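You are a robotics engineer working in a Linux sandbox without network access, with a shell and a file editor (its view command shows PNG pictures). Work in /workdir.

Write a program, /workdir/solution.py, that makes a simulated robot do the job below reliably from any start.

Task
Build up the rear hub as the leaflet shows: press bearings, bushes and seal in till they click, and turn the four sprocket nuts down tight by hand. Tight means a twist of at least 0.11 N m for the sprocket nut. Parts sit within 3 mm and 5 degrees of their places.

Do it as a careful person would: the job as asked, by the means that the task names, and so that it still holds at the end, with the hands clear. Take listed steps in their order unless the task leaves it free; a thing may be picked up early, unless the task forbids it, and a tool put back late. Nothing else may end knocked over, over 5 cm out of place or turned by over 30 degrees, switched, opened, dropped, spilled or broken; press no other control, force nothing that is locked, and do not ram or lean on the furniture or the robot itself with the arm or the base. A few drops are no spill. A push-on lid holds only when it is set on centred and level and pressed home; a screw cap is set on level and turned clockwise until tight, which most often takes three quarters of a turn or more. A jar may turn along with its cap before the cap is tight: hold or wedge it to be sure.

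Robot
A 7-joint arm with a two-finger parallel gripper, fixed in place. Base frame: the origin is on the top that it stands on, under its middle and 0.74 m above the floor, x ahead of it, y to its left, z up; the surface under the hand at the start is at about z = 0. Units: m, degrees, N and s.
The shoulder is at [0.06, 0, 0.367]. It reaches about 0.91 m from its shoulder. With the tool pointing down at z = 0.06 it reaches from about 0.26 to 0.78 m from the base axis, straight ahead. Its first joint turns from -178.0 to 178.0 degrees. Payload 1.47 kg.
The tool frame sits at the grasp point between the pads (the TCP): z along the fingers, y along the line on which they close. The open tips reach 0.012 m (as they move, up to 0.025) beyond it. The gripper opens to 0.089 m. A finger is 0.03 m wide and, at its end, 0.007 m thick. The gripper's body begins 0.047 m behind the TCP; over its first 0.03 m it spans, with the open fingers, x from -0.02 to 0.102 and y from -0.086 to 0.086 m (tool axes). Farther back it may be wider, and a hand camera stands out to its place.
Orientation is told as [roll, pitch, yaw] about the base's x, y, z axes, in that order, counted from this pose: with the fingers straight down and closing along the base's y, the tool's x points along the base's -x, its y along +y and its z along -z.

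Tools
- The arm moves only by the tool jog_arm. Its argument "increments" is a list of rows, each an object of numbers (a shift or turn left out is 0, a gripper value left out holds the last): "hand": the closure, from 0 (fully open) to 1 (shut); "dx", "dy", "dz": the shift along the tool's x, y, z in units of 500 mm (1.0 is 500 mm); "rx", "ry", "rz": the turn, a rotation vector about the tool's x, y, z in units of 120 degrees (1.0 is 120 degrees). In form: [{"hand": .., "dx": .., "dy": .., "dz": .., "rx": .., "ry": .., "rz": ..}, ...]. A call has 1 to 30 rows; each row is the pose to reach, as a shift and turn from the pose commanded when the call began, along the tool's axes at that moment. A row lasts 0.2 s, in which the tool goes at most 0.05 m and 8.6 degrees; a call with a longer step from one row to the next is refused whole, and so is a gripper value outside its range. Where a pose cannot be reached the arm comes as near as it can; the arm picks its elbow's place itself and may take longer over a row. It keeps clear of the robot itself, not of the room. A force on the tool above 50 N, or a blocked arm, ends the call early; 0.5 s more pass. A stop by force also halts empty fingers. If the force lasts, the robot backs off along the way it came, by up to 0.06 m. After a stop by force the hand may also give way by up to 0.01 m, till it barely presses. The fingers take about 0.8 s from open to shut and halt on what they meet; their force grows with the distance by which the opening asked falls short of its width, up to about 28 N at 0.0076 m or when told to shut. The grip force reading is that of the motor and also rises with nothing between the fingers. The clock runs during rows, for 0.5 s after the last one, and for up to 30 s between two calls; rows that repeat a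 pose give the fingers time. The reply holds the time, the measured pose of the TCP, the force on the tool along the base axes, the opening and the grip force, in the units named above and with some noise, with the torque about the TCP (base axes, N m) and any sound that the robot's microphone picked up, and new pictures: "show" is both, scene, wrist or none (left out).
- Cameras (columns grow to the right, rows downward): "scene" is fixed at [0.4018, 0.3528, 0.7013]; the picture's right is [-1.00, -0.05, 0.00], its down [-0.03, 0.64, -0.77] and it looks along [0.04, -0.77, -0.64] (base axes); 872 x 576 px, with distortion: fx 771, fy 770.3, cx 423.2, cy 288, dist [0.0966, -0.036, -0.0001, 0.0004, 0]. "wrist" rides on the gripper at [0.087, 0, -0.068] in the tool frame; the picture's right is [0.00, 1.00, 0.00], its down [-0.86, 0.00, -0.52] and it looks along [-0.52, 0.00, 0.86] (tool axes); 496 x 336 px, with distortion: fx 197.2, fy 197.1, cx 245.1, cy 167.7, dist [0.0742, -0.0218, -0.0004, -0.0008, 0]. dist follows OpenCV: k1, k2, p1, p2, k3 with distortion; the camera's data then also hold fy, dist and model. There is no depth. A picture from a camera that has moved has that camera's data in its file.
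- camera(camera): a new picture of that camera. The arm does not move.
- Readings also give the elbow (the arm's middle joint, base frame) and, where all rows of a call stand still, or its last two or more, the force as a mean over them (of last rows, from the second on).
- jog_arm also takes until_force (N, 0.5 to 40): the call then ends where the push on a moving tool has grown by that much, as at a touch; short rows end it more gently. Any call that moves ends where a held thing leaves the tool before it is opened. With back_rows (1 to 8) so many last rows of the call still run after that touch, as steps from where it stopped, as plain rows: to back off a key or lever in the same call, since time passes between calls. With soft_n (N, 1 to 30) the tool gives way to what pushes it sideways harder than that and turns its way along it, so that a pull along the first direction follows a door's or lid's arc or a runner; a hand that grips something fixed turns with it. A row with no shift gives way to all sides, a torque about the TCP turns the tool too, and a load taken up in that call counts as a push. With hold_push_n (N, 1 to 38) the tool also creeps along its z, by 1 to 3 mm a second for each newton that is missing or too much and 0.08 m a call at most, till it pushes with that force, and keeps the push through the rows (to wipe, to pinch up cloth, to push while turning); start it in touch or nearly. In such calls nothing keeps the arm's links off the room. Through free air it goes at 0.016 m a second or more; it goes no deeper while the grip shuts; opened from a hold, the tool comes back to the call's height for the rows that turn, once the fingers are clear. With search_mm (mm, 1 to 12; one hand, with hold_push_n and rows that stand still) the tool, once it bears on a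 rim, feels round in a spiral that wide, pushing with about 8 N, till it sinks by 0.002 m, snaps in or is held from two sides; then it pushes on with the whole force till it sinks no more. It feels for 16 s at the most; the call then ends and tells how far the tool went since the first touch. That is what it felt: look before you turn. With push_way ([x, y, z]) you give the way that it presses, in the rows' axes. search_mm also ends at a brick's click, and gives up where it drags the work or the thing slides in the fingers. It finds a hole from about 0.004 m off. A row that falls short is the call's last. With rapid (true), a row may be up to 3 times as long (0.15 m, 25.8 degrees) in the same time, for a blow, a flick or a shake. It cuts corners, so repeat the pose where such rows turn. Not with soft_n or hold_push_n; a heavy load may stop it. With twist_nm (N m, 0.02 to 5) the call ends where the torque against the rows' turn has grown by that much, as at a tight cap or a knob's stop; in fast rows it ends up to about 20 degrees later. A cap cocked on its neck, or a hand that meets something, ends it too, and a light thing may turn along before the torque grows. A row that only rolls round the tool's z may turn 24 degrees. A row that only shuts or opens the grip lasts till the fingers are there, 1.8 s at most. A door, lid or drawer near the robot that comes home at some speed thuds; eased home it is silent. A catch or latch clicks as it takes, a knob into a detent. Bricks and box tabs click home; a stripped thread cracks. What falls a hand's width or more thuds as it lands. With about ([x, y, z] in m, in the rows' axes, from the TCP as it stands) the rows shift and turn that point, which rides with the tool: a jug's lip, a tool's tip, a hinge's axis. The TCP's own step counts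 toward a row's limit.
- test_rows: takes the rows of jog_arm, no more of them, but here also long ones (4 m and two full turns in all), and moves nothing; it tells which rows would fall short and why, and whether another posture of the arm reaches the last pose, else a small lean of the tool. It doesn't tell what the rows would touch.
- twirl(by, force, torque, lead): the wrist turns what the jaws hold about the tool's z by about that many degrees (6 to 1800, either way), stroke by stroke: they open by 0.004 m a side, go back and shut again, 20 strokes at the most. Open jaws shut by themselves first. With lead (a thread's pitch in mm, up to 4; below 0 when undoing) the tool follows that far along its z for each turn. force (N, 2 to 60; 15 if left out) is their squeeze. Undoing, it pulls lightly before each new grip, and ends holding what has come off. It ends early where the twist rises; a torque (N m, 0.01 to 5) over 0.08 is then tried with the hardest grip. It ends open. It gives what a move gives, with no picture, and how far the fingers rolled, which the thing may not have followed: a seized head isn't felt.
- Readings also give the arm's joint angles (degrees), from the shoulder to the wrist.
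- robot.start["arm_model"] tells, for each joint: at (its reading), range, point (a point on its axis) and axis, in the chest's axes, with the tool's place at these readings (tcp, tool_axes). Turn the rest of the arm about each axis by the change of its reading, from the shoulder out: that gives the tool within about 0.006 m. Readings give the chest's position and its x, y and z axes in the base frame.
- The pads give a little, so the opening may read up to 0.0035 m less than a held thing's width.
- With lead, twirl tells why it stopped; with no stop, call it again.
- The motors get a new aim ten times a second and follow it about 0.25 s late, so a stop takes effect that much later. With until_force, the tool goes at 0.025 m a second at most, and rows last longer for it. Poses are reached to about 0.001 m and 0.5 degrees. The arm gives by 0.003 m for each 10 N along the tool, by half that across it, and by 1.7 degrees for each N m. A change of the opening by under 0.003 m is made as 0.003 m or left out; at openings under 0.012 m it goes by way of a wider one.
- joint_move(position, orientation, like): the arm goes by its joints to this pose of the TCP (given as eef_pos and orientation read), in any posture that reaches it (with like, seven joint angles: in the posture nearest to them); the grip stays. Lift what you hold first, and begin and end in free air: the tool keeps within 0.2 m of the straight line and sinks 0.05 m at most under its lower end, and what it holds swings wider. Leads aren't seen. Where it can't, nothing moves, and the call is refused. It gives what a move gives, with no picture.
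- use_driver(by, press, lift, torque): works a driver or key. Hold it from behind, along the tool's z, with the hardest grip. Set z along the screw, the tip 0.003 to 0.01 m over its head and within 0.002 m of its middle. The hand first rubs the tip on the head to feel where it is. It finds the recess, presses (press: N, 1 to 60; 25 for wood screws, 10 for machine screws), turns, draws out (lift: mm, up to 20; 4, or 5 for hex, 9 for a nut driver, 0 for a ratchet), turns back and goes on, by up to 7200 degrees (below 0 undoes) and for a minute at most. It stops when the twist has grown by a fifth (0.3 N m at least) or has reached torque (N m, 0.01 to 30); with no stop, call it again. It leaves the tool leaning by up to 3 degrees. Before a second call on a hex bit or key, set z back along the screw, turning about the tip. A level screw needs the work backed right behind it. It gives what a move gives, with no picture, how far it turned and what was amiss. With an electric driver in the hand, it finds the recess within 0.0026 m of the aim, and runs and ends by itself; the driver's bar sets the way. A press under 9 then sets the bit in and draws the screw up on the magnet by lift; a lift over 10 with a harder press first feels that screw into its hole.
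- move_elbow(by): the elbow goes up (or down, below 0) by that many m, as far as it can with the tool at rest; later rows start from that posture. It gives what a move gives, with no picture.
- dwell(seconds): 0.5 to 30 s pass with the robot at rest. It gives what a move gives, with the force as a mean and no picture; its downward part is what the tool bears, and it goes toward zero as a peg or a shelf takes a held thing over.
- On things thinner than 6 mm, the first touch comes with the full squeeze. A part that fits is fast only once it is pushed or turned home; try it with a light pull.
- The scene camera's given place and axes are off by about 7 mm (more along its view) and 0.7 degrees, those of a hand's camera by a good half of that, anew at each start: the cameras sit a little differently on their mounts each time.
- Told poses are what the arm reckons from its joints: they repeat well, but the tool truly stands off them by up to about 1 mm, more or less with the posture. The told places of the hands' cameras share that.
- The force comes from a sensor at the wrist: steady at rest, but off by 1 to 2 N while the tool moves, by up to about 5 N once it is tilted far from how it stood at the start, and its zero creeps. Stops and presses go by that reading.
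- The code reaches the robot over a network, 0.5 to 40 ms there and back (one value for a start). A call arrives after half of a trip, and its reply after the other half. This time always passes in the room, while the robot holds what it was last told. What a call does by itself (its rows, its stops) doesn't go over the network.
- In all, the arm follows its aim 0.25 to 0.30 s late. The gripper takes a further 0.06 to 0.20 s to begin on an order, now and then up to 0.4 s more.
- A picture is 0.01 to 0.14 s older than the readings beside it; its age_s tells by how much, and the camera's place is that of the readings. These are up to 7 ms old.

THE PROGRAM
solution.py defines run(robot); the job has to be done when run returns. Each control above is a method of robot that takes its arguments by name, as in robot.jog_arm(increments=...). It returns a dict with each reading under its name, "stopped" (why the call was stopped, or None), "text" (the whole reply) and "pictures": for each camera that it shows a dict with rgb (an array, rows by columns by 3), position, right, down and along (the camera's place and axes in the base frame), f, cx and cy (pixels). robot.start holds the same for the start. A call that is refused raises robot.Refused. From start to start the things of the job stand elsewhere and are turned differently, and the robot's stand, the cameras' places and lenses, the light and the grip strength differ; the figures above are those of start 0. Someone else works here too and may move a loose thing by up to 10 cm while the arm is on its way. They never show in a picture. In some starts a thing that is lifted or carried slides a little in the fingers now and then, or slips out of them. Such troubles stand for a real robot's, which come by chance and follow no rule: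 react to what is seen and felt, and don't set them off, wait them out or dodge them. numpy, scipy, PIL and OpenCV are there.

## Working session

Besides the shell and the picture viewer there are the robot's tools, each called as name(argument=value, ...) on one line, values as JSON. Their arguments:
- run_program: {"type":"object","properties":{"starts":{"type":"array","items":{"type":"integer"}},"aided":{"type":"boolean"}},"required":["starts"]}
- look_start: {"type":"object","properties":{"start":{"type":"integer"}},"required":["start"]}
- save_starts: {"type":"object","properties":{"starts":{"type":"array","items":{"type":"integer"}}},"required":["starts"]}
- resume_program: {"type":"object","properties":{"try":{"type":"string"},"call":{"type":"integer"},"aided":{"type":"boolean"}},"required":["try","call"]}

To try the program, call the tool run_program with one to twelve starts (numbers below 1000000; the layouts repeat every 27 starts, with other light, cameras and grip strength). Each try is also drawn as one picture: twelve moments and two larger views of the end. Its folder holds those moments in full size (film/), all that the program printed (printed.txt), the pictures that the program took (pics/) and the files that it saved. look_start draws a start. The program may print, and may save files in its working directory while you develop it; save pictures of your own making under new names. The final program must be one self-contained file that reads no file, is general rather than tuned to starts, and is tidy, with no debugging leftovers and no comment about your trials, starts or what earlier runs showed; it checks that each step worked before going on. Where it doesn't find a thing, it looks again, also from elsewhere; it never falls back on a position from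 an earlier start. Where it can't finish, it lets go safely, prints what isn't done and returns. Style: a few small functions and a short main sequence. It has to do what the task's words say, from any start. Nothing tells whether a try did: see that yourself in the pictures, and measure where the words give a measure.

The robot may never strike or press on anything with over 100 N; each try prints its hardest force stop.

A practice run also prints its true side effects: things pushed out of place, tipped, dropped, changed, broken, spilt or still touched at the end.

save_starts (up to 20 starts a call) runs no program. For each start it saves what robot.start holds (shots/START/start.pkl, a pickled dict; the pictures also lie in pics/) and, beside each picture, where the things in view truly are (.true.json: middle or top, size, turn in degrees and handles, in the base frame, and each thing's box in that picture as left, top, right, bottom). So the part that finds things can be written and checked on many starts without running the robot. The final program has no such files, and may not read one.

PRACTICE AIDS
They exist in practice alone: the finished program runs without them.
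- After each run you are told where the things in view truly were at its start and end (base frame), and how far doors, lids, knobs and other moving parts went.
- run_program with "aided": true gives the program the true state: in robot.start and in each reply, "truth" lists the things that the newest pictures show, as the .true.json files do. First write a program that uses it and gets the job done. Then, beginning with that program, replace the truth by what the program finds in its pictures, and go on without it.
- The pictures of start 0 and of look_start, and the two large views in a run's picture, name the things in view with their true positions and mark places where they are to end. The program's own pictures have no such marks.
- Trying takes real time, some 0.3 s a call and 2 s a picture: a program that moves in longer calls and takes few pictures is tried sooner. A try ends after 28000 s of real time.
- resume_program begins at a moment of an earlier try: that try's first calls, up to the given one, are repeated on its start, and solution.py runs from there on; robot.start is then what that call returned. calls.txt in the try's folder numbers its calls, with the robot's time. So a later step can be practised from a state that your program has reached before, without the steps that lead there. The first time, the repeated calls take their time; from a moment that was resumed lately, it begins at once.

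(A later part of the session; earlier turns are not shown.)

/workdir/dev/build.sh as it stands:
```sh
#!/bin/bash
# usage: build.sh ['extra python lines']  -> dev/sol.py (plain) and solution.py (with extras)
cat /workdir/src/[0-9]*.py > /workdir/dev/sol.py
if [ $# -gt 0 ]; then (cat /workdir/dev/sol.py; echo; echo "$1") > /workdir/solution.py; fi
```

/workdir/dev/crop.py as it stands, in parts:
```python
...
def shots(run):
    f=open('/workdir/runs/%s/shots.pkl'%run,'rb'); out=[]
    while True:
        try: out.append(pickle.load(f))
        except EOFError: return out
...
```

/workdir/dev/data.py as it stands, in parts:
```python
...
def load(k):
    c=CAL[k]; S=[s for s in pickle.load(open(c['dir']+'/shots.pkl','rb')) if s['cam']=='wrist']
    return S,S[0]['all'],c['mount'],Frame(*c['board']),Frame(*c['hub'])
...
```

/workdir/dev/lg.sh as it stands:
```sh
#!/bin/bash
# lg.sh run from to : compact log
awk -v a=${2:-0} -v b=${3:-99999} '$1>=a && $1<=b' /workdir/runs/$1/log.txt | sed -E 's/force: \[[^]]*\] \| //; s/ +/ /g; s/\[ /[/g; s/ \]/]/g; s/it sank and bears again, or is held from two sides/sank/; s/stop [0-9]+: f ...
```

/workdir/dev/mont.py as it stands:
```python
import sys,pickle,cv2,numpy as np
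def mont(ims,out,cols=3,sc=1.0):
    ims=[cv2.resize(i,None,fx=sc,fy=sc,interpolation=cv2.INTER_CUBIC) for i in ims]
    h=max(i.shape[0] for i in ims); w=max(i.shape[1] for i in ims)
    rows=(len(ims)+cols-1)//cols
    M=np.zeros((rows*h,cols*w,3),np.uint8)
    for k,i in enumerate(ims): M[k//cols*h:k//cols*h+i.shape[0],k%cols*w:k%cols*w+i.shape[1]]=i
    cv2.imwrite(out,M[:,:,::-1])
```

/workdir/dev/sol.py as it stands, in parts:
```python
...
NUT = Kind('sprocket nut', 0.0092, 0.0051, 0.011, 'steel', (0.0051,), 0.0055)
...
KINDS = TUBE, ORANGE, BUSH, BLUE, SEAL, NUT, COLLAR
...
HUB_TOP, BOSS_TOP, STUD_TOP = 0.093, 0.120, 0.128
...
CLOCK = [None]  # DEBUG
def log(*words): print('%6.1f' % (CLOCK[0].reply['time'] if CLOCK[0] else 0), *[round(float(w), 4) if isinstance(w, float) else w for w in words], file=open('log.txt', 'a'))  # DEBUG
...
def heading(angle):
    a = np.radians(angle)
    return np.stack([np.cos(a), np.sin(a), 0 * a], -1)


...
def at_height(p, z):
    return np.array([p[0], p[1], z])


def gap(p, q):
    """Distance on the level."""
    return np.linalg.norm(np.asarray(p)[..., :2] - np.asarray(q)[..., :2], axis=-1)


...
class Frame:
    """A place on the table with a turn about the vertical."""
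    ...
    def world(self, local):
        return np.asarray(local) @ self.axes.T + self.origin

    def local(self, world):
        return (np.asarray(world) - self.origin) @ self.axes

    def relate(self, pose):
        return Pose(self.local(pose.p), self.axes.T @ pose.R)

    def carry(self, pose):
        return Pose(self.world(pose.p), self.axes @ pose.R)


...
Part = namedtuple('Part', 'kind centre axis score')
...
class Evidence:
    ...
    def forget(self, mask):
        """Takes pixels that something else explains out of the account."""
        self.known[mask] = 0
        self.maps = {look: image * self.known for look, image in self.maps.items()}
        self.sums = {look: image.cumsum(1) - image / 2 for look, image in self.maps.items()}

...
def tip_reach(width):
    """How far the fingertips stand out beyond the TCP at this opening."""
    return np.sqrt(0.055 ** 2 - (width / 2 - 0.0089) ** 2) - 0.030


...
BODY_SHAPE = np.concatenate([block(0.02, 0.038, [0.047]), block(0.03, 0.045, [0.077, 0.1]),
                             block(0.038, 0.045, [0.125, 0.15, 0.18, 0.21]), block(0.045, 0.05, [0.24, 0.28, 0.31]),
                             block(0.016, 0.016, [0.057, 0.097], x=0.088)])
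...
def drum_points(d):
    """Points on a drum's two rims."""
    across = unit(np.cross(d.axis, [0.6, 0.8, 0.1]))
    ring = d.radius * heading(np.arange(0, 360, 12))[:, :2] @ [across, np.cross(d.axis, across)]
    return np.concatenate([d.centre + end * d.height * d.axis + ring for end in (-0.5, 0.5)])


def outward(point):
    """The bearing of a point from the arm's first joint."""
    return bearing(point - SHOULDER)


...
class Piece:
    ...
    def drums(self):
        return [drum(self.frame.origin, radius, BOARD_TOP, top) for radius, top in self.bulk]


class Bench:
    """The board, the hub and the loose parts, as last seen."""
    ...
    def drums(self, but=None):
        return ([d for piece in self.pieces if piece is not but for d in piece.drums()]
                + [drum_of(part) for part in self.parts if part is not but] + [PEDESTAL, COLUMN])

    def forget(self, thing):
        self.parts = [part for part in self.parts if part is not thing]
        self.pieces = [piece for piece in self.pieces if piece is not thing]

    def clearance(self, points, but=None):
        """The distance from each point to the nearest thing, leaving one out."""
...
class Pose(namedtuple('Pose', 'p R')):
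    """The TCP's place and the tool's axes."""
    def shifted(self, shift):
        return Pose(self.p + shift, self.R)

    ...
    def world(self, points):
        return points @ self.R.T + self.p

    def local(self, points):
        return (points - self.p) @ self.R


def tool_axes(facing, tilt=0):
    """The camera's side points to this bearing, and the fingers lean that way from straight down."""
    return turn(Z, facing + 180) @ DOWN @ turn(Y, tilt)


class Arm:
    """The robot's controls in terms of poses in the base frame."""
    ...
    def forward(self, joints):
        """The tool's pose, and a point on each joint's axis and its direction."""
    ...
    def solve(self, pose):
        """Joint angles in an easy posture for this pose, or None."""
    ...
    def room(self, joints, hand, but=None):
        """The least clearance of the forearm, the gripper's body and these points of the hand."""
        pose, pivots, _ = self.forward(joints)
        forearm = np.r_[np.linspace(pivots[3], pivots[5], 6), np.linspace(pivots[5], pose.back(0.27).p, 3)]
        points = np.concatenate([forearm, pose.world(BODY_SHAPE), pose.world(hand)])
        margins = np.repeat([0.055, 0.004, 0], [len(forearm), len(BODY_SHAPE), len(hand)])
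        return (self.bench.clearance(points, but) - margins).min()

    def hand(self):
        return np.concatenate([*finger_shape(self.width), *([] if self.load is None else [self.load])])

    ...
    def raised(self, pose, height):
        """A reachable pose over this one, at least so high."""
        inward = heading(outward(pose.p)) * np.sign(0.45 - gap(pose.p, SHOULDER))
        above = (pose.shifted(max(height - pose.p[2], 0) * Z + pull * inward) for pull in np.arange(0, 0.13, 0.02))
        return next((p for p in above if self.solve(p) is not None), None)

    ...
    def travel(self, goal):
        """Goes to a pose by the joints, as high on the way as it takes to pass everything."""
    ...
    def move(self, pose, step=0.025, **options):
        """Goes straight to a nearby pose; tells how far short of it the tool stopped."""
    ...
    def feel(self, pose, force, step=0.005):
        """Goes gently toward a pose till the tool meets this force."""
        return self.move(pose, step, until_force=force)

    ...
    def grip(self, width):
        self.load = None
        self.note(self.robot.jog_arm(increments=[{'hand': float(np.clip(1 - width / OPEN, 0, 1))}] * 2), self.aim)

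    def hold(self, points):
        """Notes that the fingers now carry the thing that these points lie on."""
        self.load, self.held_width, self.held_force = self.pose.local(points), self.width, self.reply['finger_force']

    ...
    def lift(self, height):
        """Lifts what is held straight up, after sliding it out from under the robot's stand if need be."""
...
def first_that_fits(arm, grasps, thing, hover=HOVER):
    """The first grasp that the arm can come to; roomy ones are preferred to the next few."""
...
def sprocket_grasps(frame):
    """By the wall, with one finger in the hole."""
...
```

```bash
cd /workdir
cat > dev/tr4.py <<'E'
def run(robot):
    arm = Arm(robot, Bench(Frame(0.5, 0.006, 0))); CLOCK[0] = arm
    arm.bench.hub.frame = Frame(0.483, 0.087, 4)
    p0 = arm.pose
    arm.grip(0.031); arm.move(arm.pose.shifted(0.05 * Z))
    def truth(): return [(t['centre'], t['tilt']) for t in robot.camera(camera='wrist')['truth'] if 'bush' in t['name'] and t['centre'][2] > 0.045]
    first = True
    for tilt, back, w in ((80, 0.005, 0.021), (80, 0.007, 0.021), (80, 0.005, 0), (74, 0.004, 0.021), (68, 0.0035, 0.021), (84, 0.008, 0.021)):
        R = tool_axes(90, tilt); corner = np.array([-0.015, 0, tip_reach(0.028) - back])
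        at = lambda z: Pose(at_height(p0.p, z) - R @ corner, R)
        if first: log(arm.solve(at(0.14))); arm.travel(at(0.14)); first = False
        arm.move(arm.pose.shifted(0.01 * Z)); arm.grip(0.031); arm.move(at(0.105)); arm.move(at(0.099))
        arm.feel(at(0.090), 2, 0.0005); a = arm.pose.world(corner)[2]
        b = arm.reply['force']
        arm.grip(w); c = arm.width, arm.pose.world(corner)[2], arm.reply['force'], arm.reply['finger_force']
        arm.move(arm.pose.shifted(0.012 * Z), 0.002)
        log(tilt, back, 'touch', a, b, 'closed', *c, 'lifted', arm.width, truth())
        if arm.width > 0.022:
            arm.move(arm.pose.shifted(-0.008 * Z), 0.002)
        arm.grip(0.031)
E
dev/build.sh "$(cat dev/tr4.py)"
```

```text
(no output)
```

resume_program(try="017_start20", call=73, aided=true)

```text
start 20: the program ran to its end; ended at 180 s after 59 calls; force stops 0; side effects: none; picture: runs/022_start20/film.png
truly, at the start (base frame, m): rear hub middle [0.483, 0.087, 0.056], turned -86.0 degrees; dark spacer tube middle [0.567, -0.027, 0.043], turned -20.0 degrees; sprocket carrier middle [0.72, 0.081, 0.043], turned 0.0 degrees; short axle collar middle [0.668, -0.179, 0.014], turned 2.0 degrees; gold chain sprocket middle [0.285, 0.056, 0.035], turned 0.0 degrees; orange wheel bearing middle [0.625, -0.044, 0.024], turned 0.0 degrees; rubber drive bush middle [0.515, -0.139, 0.028], turned 75.0 degrees; rubber drive bush middle [0.568, -0.088, 0.028], turned 32.0 degrees; rubber drive bush middle [0.715, -0.112, 0.028], turned 0.0 degrees; rubber drive bush middle [0.759, -0.193, 0.01], turned 178.0 degrees; blue carrier bearing middle [0.7, -0.044, 0.025], turned 0.0 degrees; brown dust seal middle [0.796, -0.024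, 0.022], turned -167.0 degrees; sprocket nut middle [0.225, -0.106, 0.024], turned 0.0 degrees; sprocket nut middle [0.339, -0.11, 0.024], turned -34.0 degrees; sprocket nut middle [0.365, -0.163, 0.009], turned -176.0 degrees; sprocket nut middle [0.377, -0.105, 0.024], turned 94.0 degrees
truly, at the end (base frame, m): rear hub middle [0.483, 0.087, 0.056], turned -86.0 degrees; dark spacer tube middle [0.567, -0.027, 0.043], turned -20.0 degrees; sprocket carrier middle [0.72, 0.081, 0.043], turned 0.0 degrees; short axle collar middle [0.668, -0.179, 0.014], turned 2.0 degrees; gold chain sprocket middle [0.285, 0.056, 0.035], turned 0.0 degrees; orange wheel bearing middle [0.625, -0.044, 0.024], turned 0.0 degrees; rubber drive bush middle [0.515, -0.139, 0.028], turned 75.0 degrees; rubber drive bush middle [0.568, -0.088, 0.028], turned 32.0 degrees; rubber drive bush middle [0.715, -0.112, 0.028], turned 0.0 degrees; rubber drive bush middle [0.511, 0.119, 0.085], turned -157.0 degrees; blue carrier bearing middle [0.7, -0.044, 0.025], turned 0.0 degrees; brown dust seal middle [0.796, -0.024, 0.022], turned -167.0 degrees; sprocket nut middle [0.225, -0.106, 0.024], turned 0.0 degrees; sprocket nut middle [0.339, -0.11, 0.024], turned -34.0 degrees; sprocket nut middle [0.365, -0.163, 0.009], turned -176.0 degrees; hub parts board middle [0.5, 0.006, 0.016], turned 0.0 degrees
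```

```bash
cd /workdir; W=300 dev/lg.sh $(ls runs | tail -1)
```

```text
 115.5 [-21.5542 41.3925 5.132 115.1954 68.4554 84.8116 -156.5176]
 130.4 80 0.005 touch 0.095 [0.1, 0.2, 0.5] closed 0.0216 0.0954 [-0.2, 0.1, 1.8] 1.5 lifted 0.0207 [([0.512, 0.119, 0.085], 180)]
 140.8 80 0.007 touch 0.0951 [0.0, 0.2, 0.8] closed 0.0213 0.0954 [-0.2, 0.2, 1.0] 0.9 lifted 0.0207 [([0.512, 0.119, 0.085], 180)]
 150.1 stopped stopped in row 3: the held thing left the tool; the commanded pose is now the measured one
 150.1 80 0.005 touch 0.095 [0.5, 0.2, 0.3] closed 0.0 0.096 [-0.5, 0.0, 3.3] 21.9 lifted 0.0 [([0.511, 0.119, 0.085], 180)]
 160.1 stopped stopped in row 4: the held thing left the tool; the commanded pose is now the measured one
 160.1 74 0.004 touch 0.094 [0.1, 0.1, 0.5] closed 0.0235 0.0944 [-0.3, -0.2, 2.0] 6.1 lifted 0.0207 [([0.512, 0.119, 0.085], 180)]
 169.6 stopped stopped in row 4: the held thing left the tool; the commanded pose is now the measured one
 169.6 68 0.0035 touch 0.0942 [0.2, 0.2, 0.6] closed 0.0232 0.0946 [-0.2, 0.1, 1.8] 5.8 lifted 0.0207 [([0.511, 0.119, 0.085], 180)]
 178.7 84 0.008 touch 0.101 [-0.3, -0.5, 2.8] closed 0.0207 0.1015 [1.7, -0.9, 2.2] 0.2 lifted 0.0207 [([0.511, 0.119, 0.085], 180)]
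```

```bash
cd /workdir/dev; cat > t_lie.py <<'E'
from data import *
import matplotlib; matplotlib.use('Agg'); import matplotlib.pyplot as plt
plt.figure(figsize=(14,6))
col={'bush':'k','llar':'b','tube':'m',' nut':'g','seal':'r','ring':'orange'}
for k in range(27):
    T,B=truth(k)
    for t in T:
        n=t['name'][-4:]
        if n in col:
            c=B.local(t['centre'])
            m={0:'o',90:'s',180:'x'}.get(t['tilt'],'^')
            plt.plot(c[0],c[1],m,color=col[n],ms=5,mfc='none' if m=='o' else col[n])
            if t['tilt']==90:
                d=heading(t['yaw']+90-B.yaw)*0.012; plt.plot([c[0]-d[0],c[0]+d[0]],[c[1]-d[1],c[1]+d[1]],color=col[n],lw=1)
            if n=='bush' and c[2]<0.02: plt.text(c[0]+.003,c[1]+.002,str(k),fontsize=8)
plt.plot([-.32,.32,.32,-.32,-.32],[-.16,-.16,.16,.16,-.16],'k-'); plt.axis('equal'); plt.ylim(-.25,.05); plt.xlim(-.35,.42); plt.tight_layout(); plt.savefig('o.png',dpi=100)
E
python t_lie.py
```

```text
Traceback (most recent call last):
  File "/workdir/dev/t_lie.py", line 2, in <module>
    import matplotlib; matplotlib.use('Agg'); import matplotlib.pyplot as plt
    ^^^^^^^^^^^^^^^^^
ModuleNotFoundError: No module named 'matplotlib'
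```

View /workdir/dev/o.png

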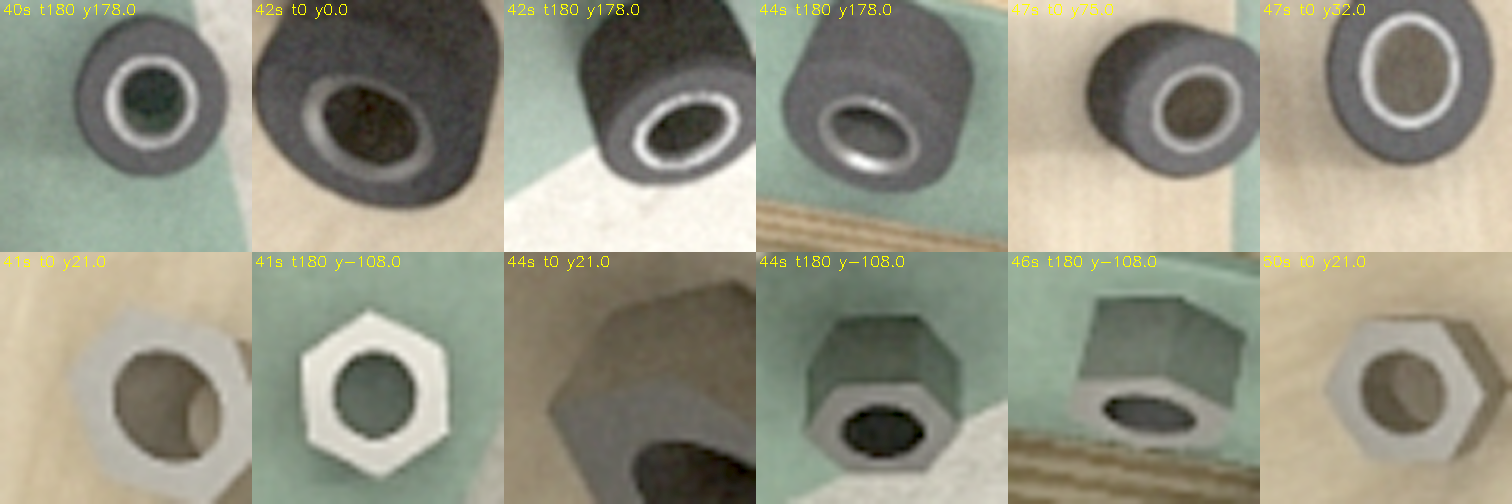

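```bash
cd /workdir/dev; cat > t_lie.py <<'E'
from data import *
im=np.full((560,1440,3),255,np.uint8)
P=lambda c:(int((c[0]+.34)*1900),int((0.04-c[1])*1900))
col={'bush':(0,0,0),'llar':(255,0,0),'tube':(255,0,255),' nut':(0,160,0),'seal':(0,0,255)}
cv2.rectangle(im,P([-.32,.16]),P([.32,-.16]),(128,128,128))
for k in range(27):
    T,B=truth(k)
    for t in T:
        n=t['name'][-4:]
        if n in col:
            c=B.local(t['centre'])
            if t['tilt']==90:
                d=heading(t['yaw']+90-B.yaw)*0.008; cv2.line(im,P(c-d),P(c+d),col[n],2)
            elif t['tilt']==0: cv2.circle(im,P(c),4,col[n],1)
            else: cv2.drawMarker(im,P(c),col[n],1 if t['tilt']==180 else 5,10,2)
            if n=='bush' and c[2]<0.02: cv2.putText(im,str(k),P(c+[.004,0,0]),0,0.4,(0,0,0))
cv2.imwrite('o.png',im)
E
python t_lie.py
```

```text
(no output)
```

View /workdir/dev/o.png

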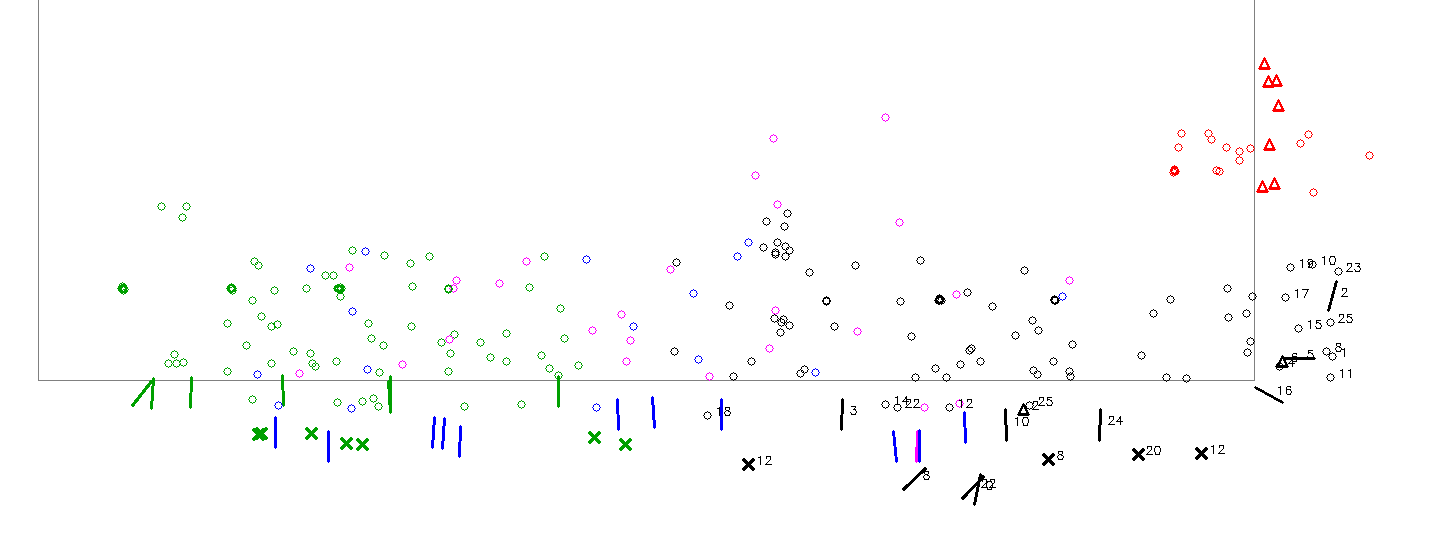

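```bash
cd /workdir
dev/build.sh; cd dev; cat > t_slide.py <<'E'
from crop import *
for run in sys.argv[1:]:
    print(run,end=': ')
    for s in shots(run):
        if s['load'] is not None:
            c=s['load'].mean(0); w=s['p']+s['R']@c
            t=min(s['truth'],key=lambda t:np.linalg.norm(np.array(t['centre'])-w))
            print(t['name'][-4:],(((np.array(t['centre'])-s['p'])@s['R']-c)*1e3).round(0).astype(int),t['tilt'],end='; ')
    print()
E
python t_slide.py 016_start{9,7,0,1,4,12} 015_start{7,10,19}
cat > fake.py <<'E'
from data import *
import sol
sol.log=lambda *a: None
class FakeRobot:
    class Refused(Exception): pass
    def __init__(s,k): s.start=pickle.load(open('/workdir/shots/%d/start.pkl'%k,'rb'))
class FakeArm(Arm):
    trace=None
    def track(s,pose):
        j=s.joints.copy()
        for _ in range(40):
            now,piv,ax=s.forward(j); e=np.r_[pose.p-now.p,0.3*Rotation.from_matrix(pose.R@now.R.T).as_rotvec()]
            if e@e<1e-8: break
            J=np.r_[np.cross(ax,now.p-piv).T,0.3*ax.T]; j=np.clip(j+np.degrees(J.T@np.linalg.solve(J@J.T+1e-4*np.eye(6),e)),*s.limits.T)
        return j
    def swing(s,pose,joints):
        if s.trace is not None: s.trace.append(('swing',pose.p,s.joints,joints))
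        s.pose=s.aim=pose; s.joints=joints
    def move(s,pose,step=0.025,**o):
        if s.trace is not None: s.trace.append(('move',pose.p))
        s.joints=s.track(pose); s.pose=s.aim=pose; return 0
    def grip(s,w): s.load=None; s.width=max(w,0)
def from_state(run,n,k):
    mount,board,pieces,parts=pickle.load(open('/workdir/runs/%s/state%d.pkl'%(run,n),'rb'))
    b=Bench(Frame(*board)); b.pieces=[]
    for name,pose,outline,bulk in pieces: p=getattr(b,name); p.frame,p.outline,p.bulk=Frame(*pose),outline,bulk; b.pieces.append(p)
    b.parts=[Part(KINDS[p[0]],*p[1:]) for p in parts]
    return FakeArm(FakeRobot(k),b)
E
cat > t_spr.py <<'E'
from fake import *
for k in (9,7,1,4):
    arm=from_state('016_start%d'%k,9,k); b=arm.bench; arm.trace=[]
    arm.width=0.06; p=Pose(at_height(b.hub.top,0.19),tool_axes(outward(b.hub.top))); arm.swing(p,arm.solve(p))
    g=first_that_fits(arm,sprocket_grasps(b.sprocket.frame),b.sprocket,0.05); arm.width=g.opening
    goal=g.pose.back(.05); print(k,'goal',goal.p,arm.solve(goal),'from',arm.joints)
    try: arm.travel(goal)
    except Lost:
        for h in (0,.16,.2,.25,.32):
            st=[arm.raised(e,h) for e in (arm.pose,goal) if e.p[2]<h-.01]+[goal]; route=[arm.joints]+[None if s is None else arm.solve(s) for s in st]
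            print(h,[s and s.p for s in st])
            for a,c in zip(route,route[1:]):
                if a is not None and c is not None: print('   ',np.array([arm.room(j,arm.hand()) for j in np.linspace(a,c,12)]).round(3))
        continue
    arm.move(g.pose); arm.width=.05; piece=b.sprocket; b.forget(piece); arm.reply={'finger_force':28}
    arm.hold(np.concatenate([drum_points(d) for d in piece.drums()]) + 0.006 * Z); grip=piece.frame.relate(arm.pose); arm.lift(.04)
    x,y,yaw=b.hub.frame.pose; rise,clear=BOSS_TOP+.0005-.0325,.03
    poses=[Frame(x,y,yaw+q).carry(grip).shifted(rise*Z) for q in range(0,360,90)]
    poses=[p for p in poses if arm.solve(p) is not None and arm.solve(p.shifted(clear*Z)) is not None]
    seat=min(poses,key=lambda p:np.abs(arm.solve(p)[[2,4,6]]).sum())
    try: arm.travel(seat.shifted(clear*Z))
    except Lost: print('no way 2')
    for t in arm.trace: print(t)
    a,c=arm.trace[-1][2:]
    for j in np.linspace(a,c,12):
        p=arm.forward(j)[0]; L=p.world(arm.load); print(p.p, 'low',L[:,2].min().round(3),'gap',gap(L.mean(0),b.hub.top).round(3),'room',arm.room(j,arm.hand()).round(3))
E
python t_spr.py
```

```text
016_start9: tube [-1 -1  0] 0; ring [-1  0  0] 0; bush [-1  0  0] 0; bush [-1  0  0] 0; bush [-1  0  0] 0; bush [ 0  0 -1] 1; ring [0 0 0] 0; seal [-1  0  0] 0; 
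016_start7: tube [0 0 0] 0; ring [-1  0  0] 0; bush [0 0 0] 1; bush [-1  0  0] 0; bush [-1  0  0] 1; bush [-2  0 -1] 0; ring [-1  0  0] 0; seal [-2  0  0] 0; 
016_start0: tube [-2  0  0] 0; ring [-1 -1  0] 0; bush [-2 -1  0] 1; bush [-1  0  0] 0; bush [-2  0  0] 1; bush [-2  0  0] 179; 
016_start1: tube [ 0 -1  0] 0; ring [-1  0  0] 0; bush [-1  1  0] 0; bush [-1  0 -1] 1; bush [-1  0 -1] 0; bush [-1  1  0] 0; ring [-1  0  0] 0; seal [-1  0  0] 0; 
016_start4: tube [1 0 0] 0; ring [1 0 0] 0; bush [0 0 0] 0; bush [0 0 1] 0; bush [0 0 0] 0; bush [0 0 0] 0; ring [1 0 0] 0; seal [0 0 0] 0; 
016_start12: tube [ 0  1 -1] 1; ring [0 1 0] 0; 
015_start7: ring [-1  0  0] 0; ring [-1 -1  0] 0; ring [ 0  0 -1] 0; ring [ 0 -1 -1] 10; ring [-1  1 -1] 0; ring [-1  1  0] 1; ring [-1  1  0] 1; ring [-1  1  0] 1; ring [0 1 0] 3; ring [-1  1  0] 0; ring [-1  0  0] 1; ring [-1  0  0] 0; ring [-1  0  0] 0; ring [0 0 0] 1; ring [-1  0  0] 1; 
015_start10: ring [0 0 0] 0; ring [0 1 0] 0; ring [0 0 0] 0; ring [-1  0  0] 1; ring [0 0 0] 1; ring [0 0 1] 11; ring [ 0  0 -1] 0; ring [0 0 0] 0; ring [0 0 0] 0; ring [-1  0  0] 0; ring [ 0  0 -1] 1; ring [0 1 0] 1; ring [0 0 0] 0; ring [-1  0  0] 0; 
015_start19: ring [0 1 0] 0; ring [ 0  1 -1] 1; ring [0 1 0] 1; ring [0 1 0] 2; ring [-1  2  0] 2; ring [-1  1  0] 2; ring [ 0  1 -1] 2; ring [-1  0 -1] 2; ring [0 1 0] 1; ring [-1  1  0] 1; ring [-1  1 -1] 1; ring [ 0  1 -1] 1; ring [-1  1 -1] 1; 
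9 goal [ 0.2771 -0.1975  0.1051] [-42.312   -0.4765  -0.0008 164.7364   0.0195  15.7383 -87.2973] from [-39.2256   7.4425  -0.0007 132.8549   0.0055  39.7005  -0.0265]
0 [array([ 0.2771, -0.1975,  0.1051])]
    [ 0.041  0.031  0.022  0.014  0.005 -0.003 -0.009 -0.001  0.003  0.014  0.017  0.02 ]
0.16 [array([ 0.2771, -0.1975,  0.16  ]), array([ 0.2771, -0.1975,  0.1051])]
    [0.041 0.039 0.038 0.036 0.034 0.031 0.029 0.026 0.022 0.017 0.007 0.005]
    [ 0.005  0.002 -0.001  0.001  0.003  0.006  0.009  0.011  0.014  0.016  0.018  0.02 ]
0.2 [array([ 0.2771, -0.1975,  0.2   ]), array([ 0.2771, -0.1975,  0.1051])]
    [0.041 0.045 0.048 0.051 0.054 0.055 0.045 0.032 0.032 0.031 0.029 0.026]
    [0.026 0.022 0.017 0.013 0.008 0.003 0.003 0.007 0.011 0.014 0.017 0.02 ]
0.25 [array([ 0.4043, -0.2808,  0.25  ]), array([ 0.2771, -0.1975,  0.25  ]), array([ 0.2771, -0.1975,  0.1051])]
    [0.041 0.046 0.051 0.057 0.062 0.068 0.073 0.079 0.082 0.084 0.087 0.089]
    [0.089 0.092 0.086 0.072 0.065 0.065 0.065 0.064 0.062 0.051 0.037 0.024]
    [0.024 0.03  0.035 0.032 0.025 0.017 0.01  0.005 0.01  0.014 0.017 0.02 ]
0.32 [array([ 0.4043, -0.2808,  0.32  ]), array([ 0.2771, -0.1975,  0.32  ]), array([ 0.2771, -0.1975,  0.1051])]
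    [0.041 0.052 0.063 0.075 0.082 0.088 0.093 0.098 0.104 0.109 0.107 0.103]
    [0.103 0.103 0.105 0.106 0.106 0.1   0.089 0.087 0.085 0.083 0.08  0.076]
    [0.076 0.061 0.045 0.044 0.048 0.037 0.026 0.015 0.012 0.016 0.019 0.02 ]
7 goal [ 0.2421 -0.233   0.1051] [-51.9745  -0.1163   0.0002 164.3056  -0.0005  15.8105  83.0054] from [-44.7473  14.8665   0.0002 122.6198  -0.0008  42.5135   0.0097]
0 [array([ 0.2421, -0.233 ,  0.1051])]
    [ 0.041  0.032  0.023  0.014  0.006 -0.003  0.006  0.017  0.022  0.031  0.034  0.023]
0.16 [array([ 0.2421, -0.233 ,  0.16  ]), array([ 0.2421, -0.233 ,  0.1051])]
    [0.041 0.04  0.04  0.039 0.037 0.035 0.032 0.029 0.044 0.027 0.011 0.005]
    [ 0.005  0.002 -0.     0.003  0.005  0.008  0.011  0.013  0.016  0.018  0.02   0.023]
0.2 [array([ 0.2421, -0.233 ,  0.2   ]), array([ 0.2421, -0.233 ,  0.1051])]
    [0.041 0.046 0.051 0.055 0.058 0.06  0.061 0.049 0.034 0.033 0.03  0.027]
    [0.027 0.022 0.017 0.013 0.008 0.003 0.005 0.009 0.013 0.016 0.019 0.023]
0.25 [array([ 0.4083, -0.3453,  0.25  ]), array([ 0.2421, -0.233 ,  0.25  ]), array([ 0.2421, -0.233 ,  0.1051])]
    [0.041 0.046 0.051 0.057 0.062 0.068 0.073 0.079 0.084 0.09  0.095 0.094]
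    [0.094 0.088 0.092 0.096 0.087 0.069 0.069 0.068 0.065 0.061 0.044 0.026]
    [0.026 0.032 0.037 0.032 0.025 0.018 0.01  0.007 0.012 0.016 0.019 0.023]
0.32 [array([ 0.4083, -0.3453,  0.32  ]), array([ 0.2421, -0.233 ,  0.32  ]), array([ 0.2421, -0.233 ,  0.1051])]
    [0.041 0.052 0.064 0.075 0.087 0.099 0.097 0.094 0.098 0.104 0.109 0.115]
    [0.115 0.12  0.113 0.109 0.11  0.111 0.108 0.093 0.09  0.087 0.082 0.076]
    [0.076 0.061 0.045 0.046 0.049 0.038 0.026 0.015 0.014 0.018 0.021 0.023]
1 goal [ 0.2737 -0.1914  0.1051] [-41.85    -1.4969   0.     166.013   -0.0074  15.4845 -87.3968] from [-42.9346   8.5567  -0.0003 131.351   -0.0035  40.0926  -0.005 ]
0 [array([ 0.2737, -0.1914,  0.1051])]
    [ 0.041  0.031  0.022  0.014  0.005 -0.003 -0.01   0.001  0.01   0.014  0.017  0.014]
0.16 [array([ 0.2737, -0.1914,  0.16  ]), array([ 0.2737, -0.1914,  0.1051])]
    [0.041 0.04  0.039 0.037 0.035 0.033 0.03  0.027 0.023 0.013 0.008 0.004]
    [ 0.004  0.002 -0.001 -0.004 -0.003 -0.001  0.002  0.005  0.007  0.01   0.012  0.014]
0.2 [array([ 0.2737, -0.1914,  0.2   ]), array([ 0.2737, -0.1914,  0.1051])]
    [0.041 0.045 0.05  0.053 0.055 0.057 0.044 0.033 0.033 0.031 0.029 0.025]
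    [ 0.025  0.021  0.017  0.012  0.007  0.002 -0.003  0.     0.004  0.008  0.011  0.014]
0.25 [array([ 0.3905, -0.3075,  0.25  ]), array([ 0.2737, -0.1914,  0.25  ]), array([ 0.2737, -0.1914,  0.1051])]
    [0.041 0.046 0.051 0.057 0.062 0.068 0.073 0.078 0.081 0.083 0.086 0.089]
    [0.089 0.092 0.09  0.075 0.066 0.066 0.066 0.064 0.061 0.046 0.032 0.021]
    [0.021 0.023 0.028 0.031 0.024 0.017 0.01  0.002 0.003 0.007 0.011 0.014]
0.32 [array([ 0.3905, -0.3075,  0.32  ]), array([ 0.2737, -0.1914,  0.32  ]), array([ 0.2737, -0.1914,  0.1051])]
    [0.041 0.052 0.063 0.075 0.081 0.087 0.092 0.098 0.103 0.108 0.114 0.11 ]
    [0.11  0.103 0.105 0.107 0.108 0.101 0.09  0.089 0.086 0.083 0.08  0.075]
    [0.075 0.06  0.044 0.038 0.044 0.037 0.026 0.014 0.006 0.01  0.013 0.014]
4 goal [ 0.2406 -0.1625  0.1051] [-41.9974  -8.7822  -0.0018 174.4575   0.0076  14.3203 -87.0104] from [-43.2287   1.2804  -0.0004 140.6459   0.0015  38.0688  -0.0146]
('swing', array([ 0.3569, -0.279 ,  0.19  ]), array([-38.5, -11.4,  10.5, 129.6,   2.3,  61.6, 150.7]), array([-43.2287,   1.2804,  -0.0004, 140.6459,   0.0015,  38.0688,  -0.0146]))
('swing', array([ 0.2406, -0.1625,  0.1051]), array([-43.2287,   1.2804,  -0.0004, 140.6459,   0.0015,  38.0688,  -0.0146]), array([-41.9974,  -8.7822,  -0.0018, 174.4575,   0.0076,  14.3203, -87.0104]))
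('move', array([ 0.2406, -0.1625,  0.0551]))
('move', array([ 0.2406, -0.1625,  0.0641]))
('move', array([ 0.2606, -0.1625,  0.0641]))
('move', array([ 0.2606, -0.1625,  0.1041]))
('swing', array([ 0.2606, -0.1625,  0.12  ]), array([-38.5428,  -5.7797,  -0.5631, 171.523 ,  -0.2265,  14.2501, -83.8866]), array([-39.0277, -10.8993,  -0.0014, 171.6545,   0.0048,  19.2403, -84.0374]))
('swing', array([ 0.3213, -0.3148,  0.1731]), array([-39.0277, -10.8993,  -0.0014, 171.6545,   0.0048,  19.2403, -84.0374]), array([-50.3172,   3.9676,  -0.0004, 140.9368,   0.0021,  35.091 ,  -5.3918]))
[ 0.2606 -0.1625  0.12  ] low 0.089 gap 0.202 room -0.019
[ 0.2687 -0.1754  0.1248] low 0.094 gap 0.187 room -0.011
[ 0.2763 -0.1885  0.1296] low 0.098 gap 0.171 room 0.001
[ 0.2835 -0.2019  0.1344] low 0.103 gap 0.154 room 0.006
[ 0.2901 -0.2155  0.1392] low 0.108 gap 0.137 room -0.002
[ 0.2962 -0.2292  0.1441] low 0.113 gap 0.119 room -0.015
[ 0.3017 -0.2432  0.1489] low 0.118 gap 0.1 room -0.011
[ 0.3067 -0.2573  0.1538] low 0.123 gap 0.081 room -0.006
[ 0.3112 -0.2715  0.1586] low 0.128 gap 0.062 room -0.001
[ 0.3151 -0.2858  0.1635] low 0.132 gap 0.041 room 0.003
[ 0.3185 -0.3003  0.1683] low 0.137 gap 0.021 room 0.008
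[ 0.3212 -0.3147  0.1731] low 0.142 gap 0.0 room 0.02
```

```bash
cd /workdir/dev; cat > t_spr2.py <<'E'
from fake import *
def why(arm,j):
    pose,piv,_=arm.forward(j); hand=arm.hand()
    fore=np.r_[np.linspace(piv[3],piv[5],6),np.linspace(piv[5],pose.back(.27).p,3)]
    out=[]
    for n,P,m in (('fore',fore,.055),('body',pose.world(BODY_SHAPE),.004),('hand',pose.world(hand),0)):
        c=arm.bench.clearance(P)-m; i=c.argmin(); out.append('%s %.3f at %s tool %s'%(n,c[i],P[i].round(3),pose.local(P[i]).round(3)))
    return ' | '.join(out)
arm=from_state('016_start1',9,1); b=arm.bench; arm.width=.062
print(b.hub.top,b.sprocket.top)
g=first_that_fits(arm,sprocket_grasps(b.sprocket.frame),b.sprocket,0.05)
for h in (0,.03,.05,.08,.1,.14): print(h,why(arm,arm.solve(g.pose.back(h))))
arm=from_state('016_start4',9,4); b=arm.bench; arm.width=.05
print(why(arm,np.array([-39.0277, -10.8993,  -0.0014, 171.6545,   0.0048,  19.2403, -84.0374])))
E
python t_spr2.py
```

```text
[ 0.3905 -0.3075  0.128 ] [ 0.2377 -0.156   0.038 ]
0 fore 0.025 at [ 0.175 -0.103  0.505] tool [-0.006 -0.132 -0.45 ] | body 0.044 at [ 0.296 -0.223  0.102] tool [-0.007  0.038 -0.047] | hand -0.004 at [ 0.241 -0.18   0.035] tool [-0.015 -0.031  0.02 ]
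0.03 fore 0.021 at [ 0.156 -0.086  0.526] tool [-0.007 -0.158 -0.441] | body 0.051 at [ 0.299 -0.23   0.162] tool [-0.01   0.045 -0.077] | hand 0.026 at [ 0.29  -0.229  0.065] tool [-0.015  0.038  0.02 ]
0.05 fore 0.014 at [ 0.168 -0.096  0.476] tool [-0.006 -0.142 -0.371] | body 0.058 at [ 0.296 -0.223  0.152] tool [-0.007  0.038 -0.047] | hand 0.030 at [ 0.314 -0.255  0.14 ] tool [-0.017  0.073 -0.035]
0.08 fore -0.002 at [ 0.155 -0.085  0.495] tool [-0.007 -0.159 -0.36 ] | body 0.066 at [ 0.296 -0.223  0.182] tool [-0.007  0.038 -0.047] | hand 0.041 at [ 0.314 -0.255  0.17 ] tool [-0.017  0.073 -0.035]
0.1 fore 0.002 at [ 0.147 -0.078  0.507] tool [-0.008 -0.169 -0.352] | body 0.069 at [ 0.287 -0.232  0.202] tool [-0.02   0.038 -0.047] | hand 0.052 at [ 0.305 -0.246  0.181] tool [-0.017  0.06  -0.026]
0.14 fore 0.023 at [ 0.134 -0.067  0.528] tool [-0.008 -0.187 -0.333] | body 0.109 at [ 0.26  -0.206  0.242] tool [-0.02   0.    -0.047] | hand 0.065 at [ 0.29  -0.229  0.175] tool [-0.015  0.038  0.02 ]
fore -0.019 at [ 0.144 -0.068  0.486] tool [-0.016 -0.15  -0.366] | body 0.052 at [ 0.273 -0.204  0.167] tool [-0.02   0.038 -0.047] | hand 0.027 at [ 0.296 -0.222  0.152] tool [-0.017  0.067 -0.032]
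```

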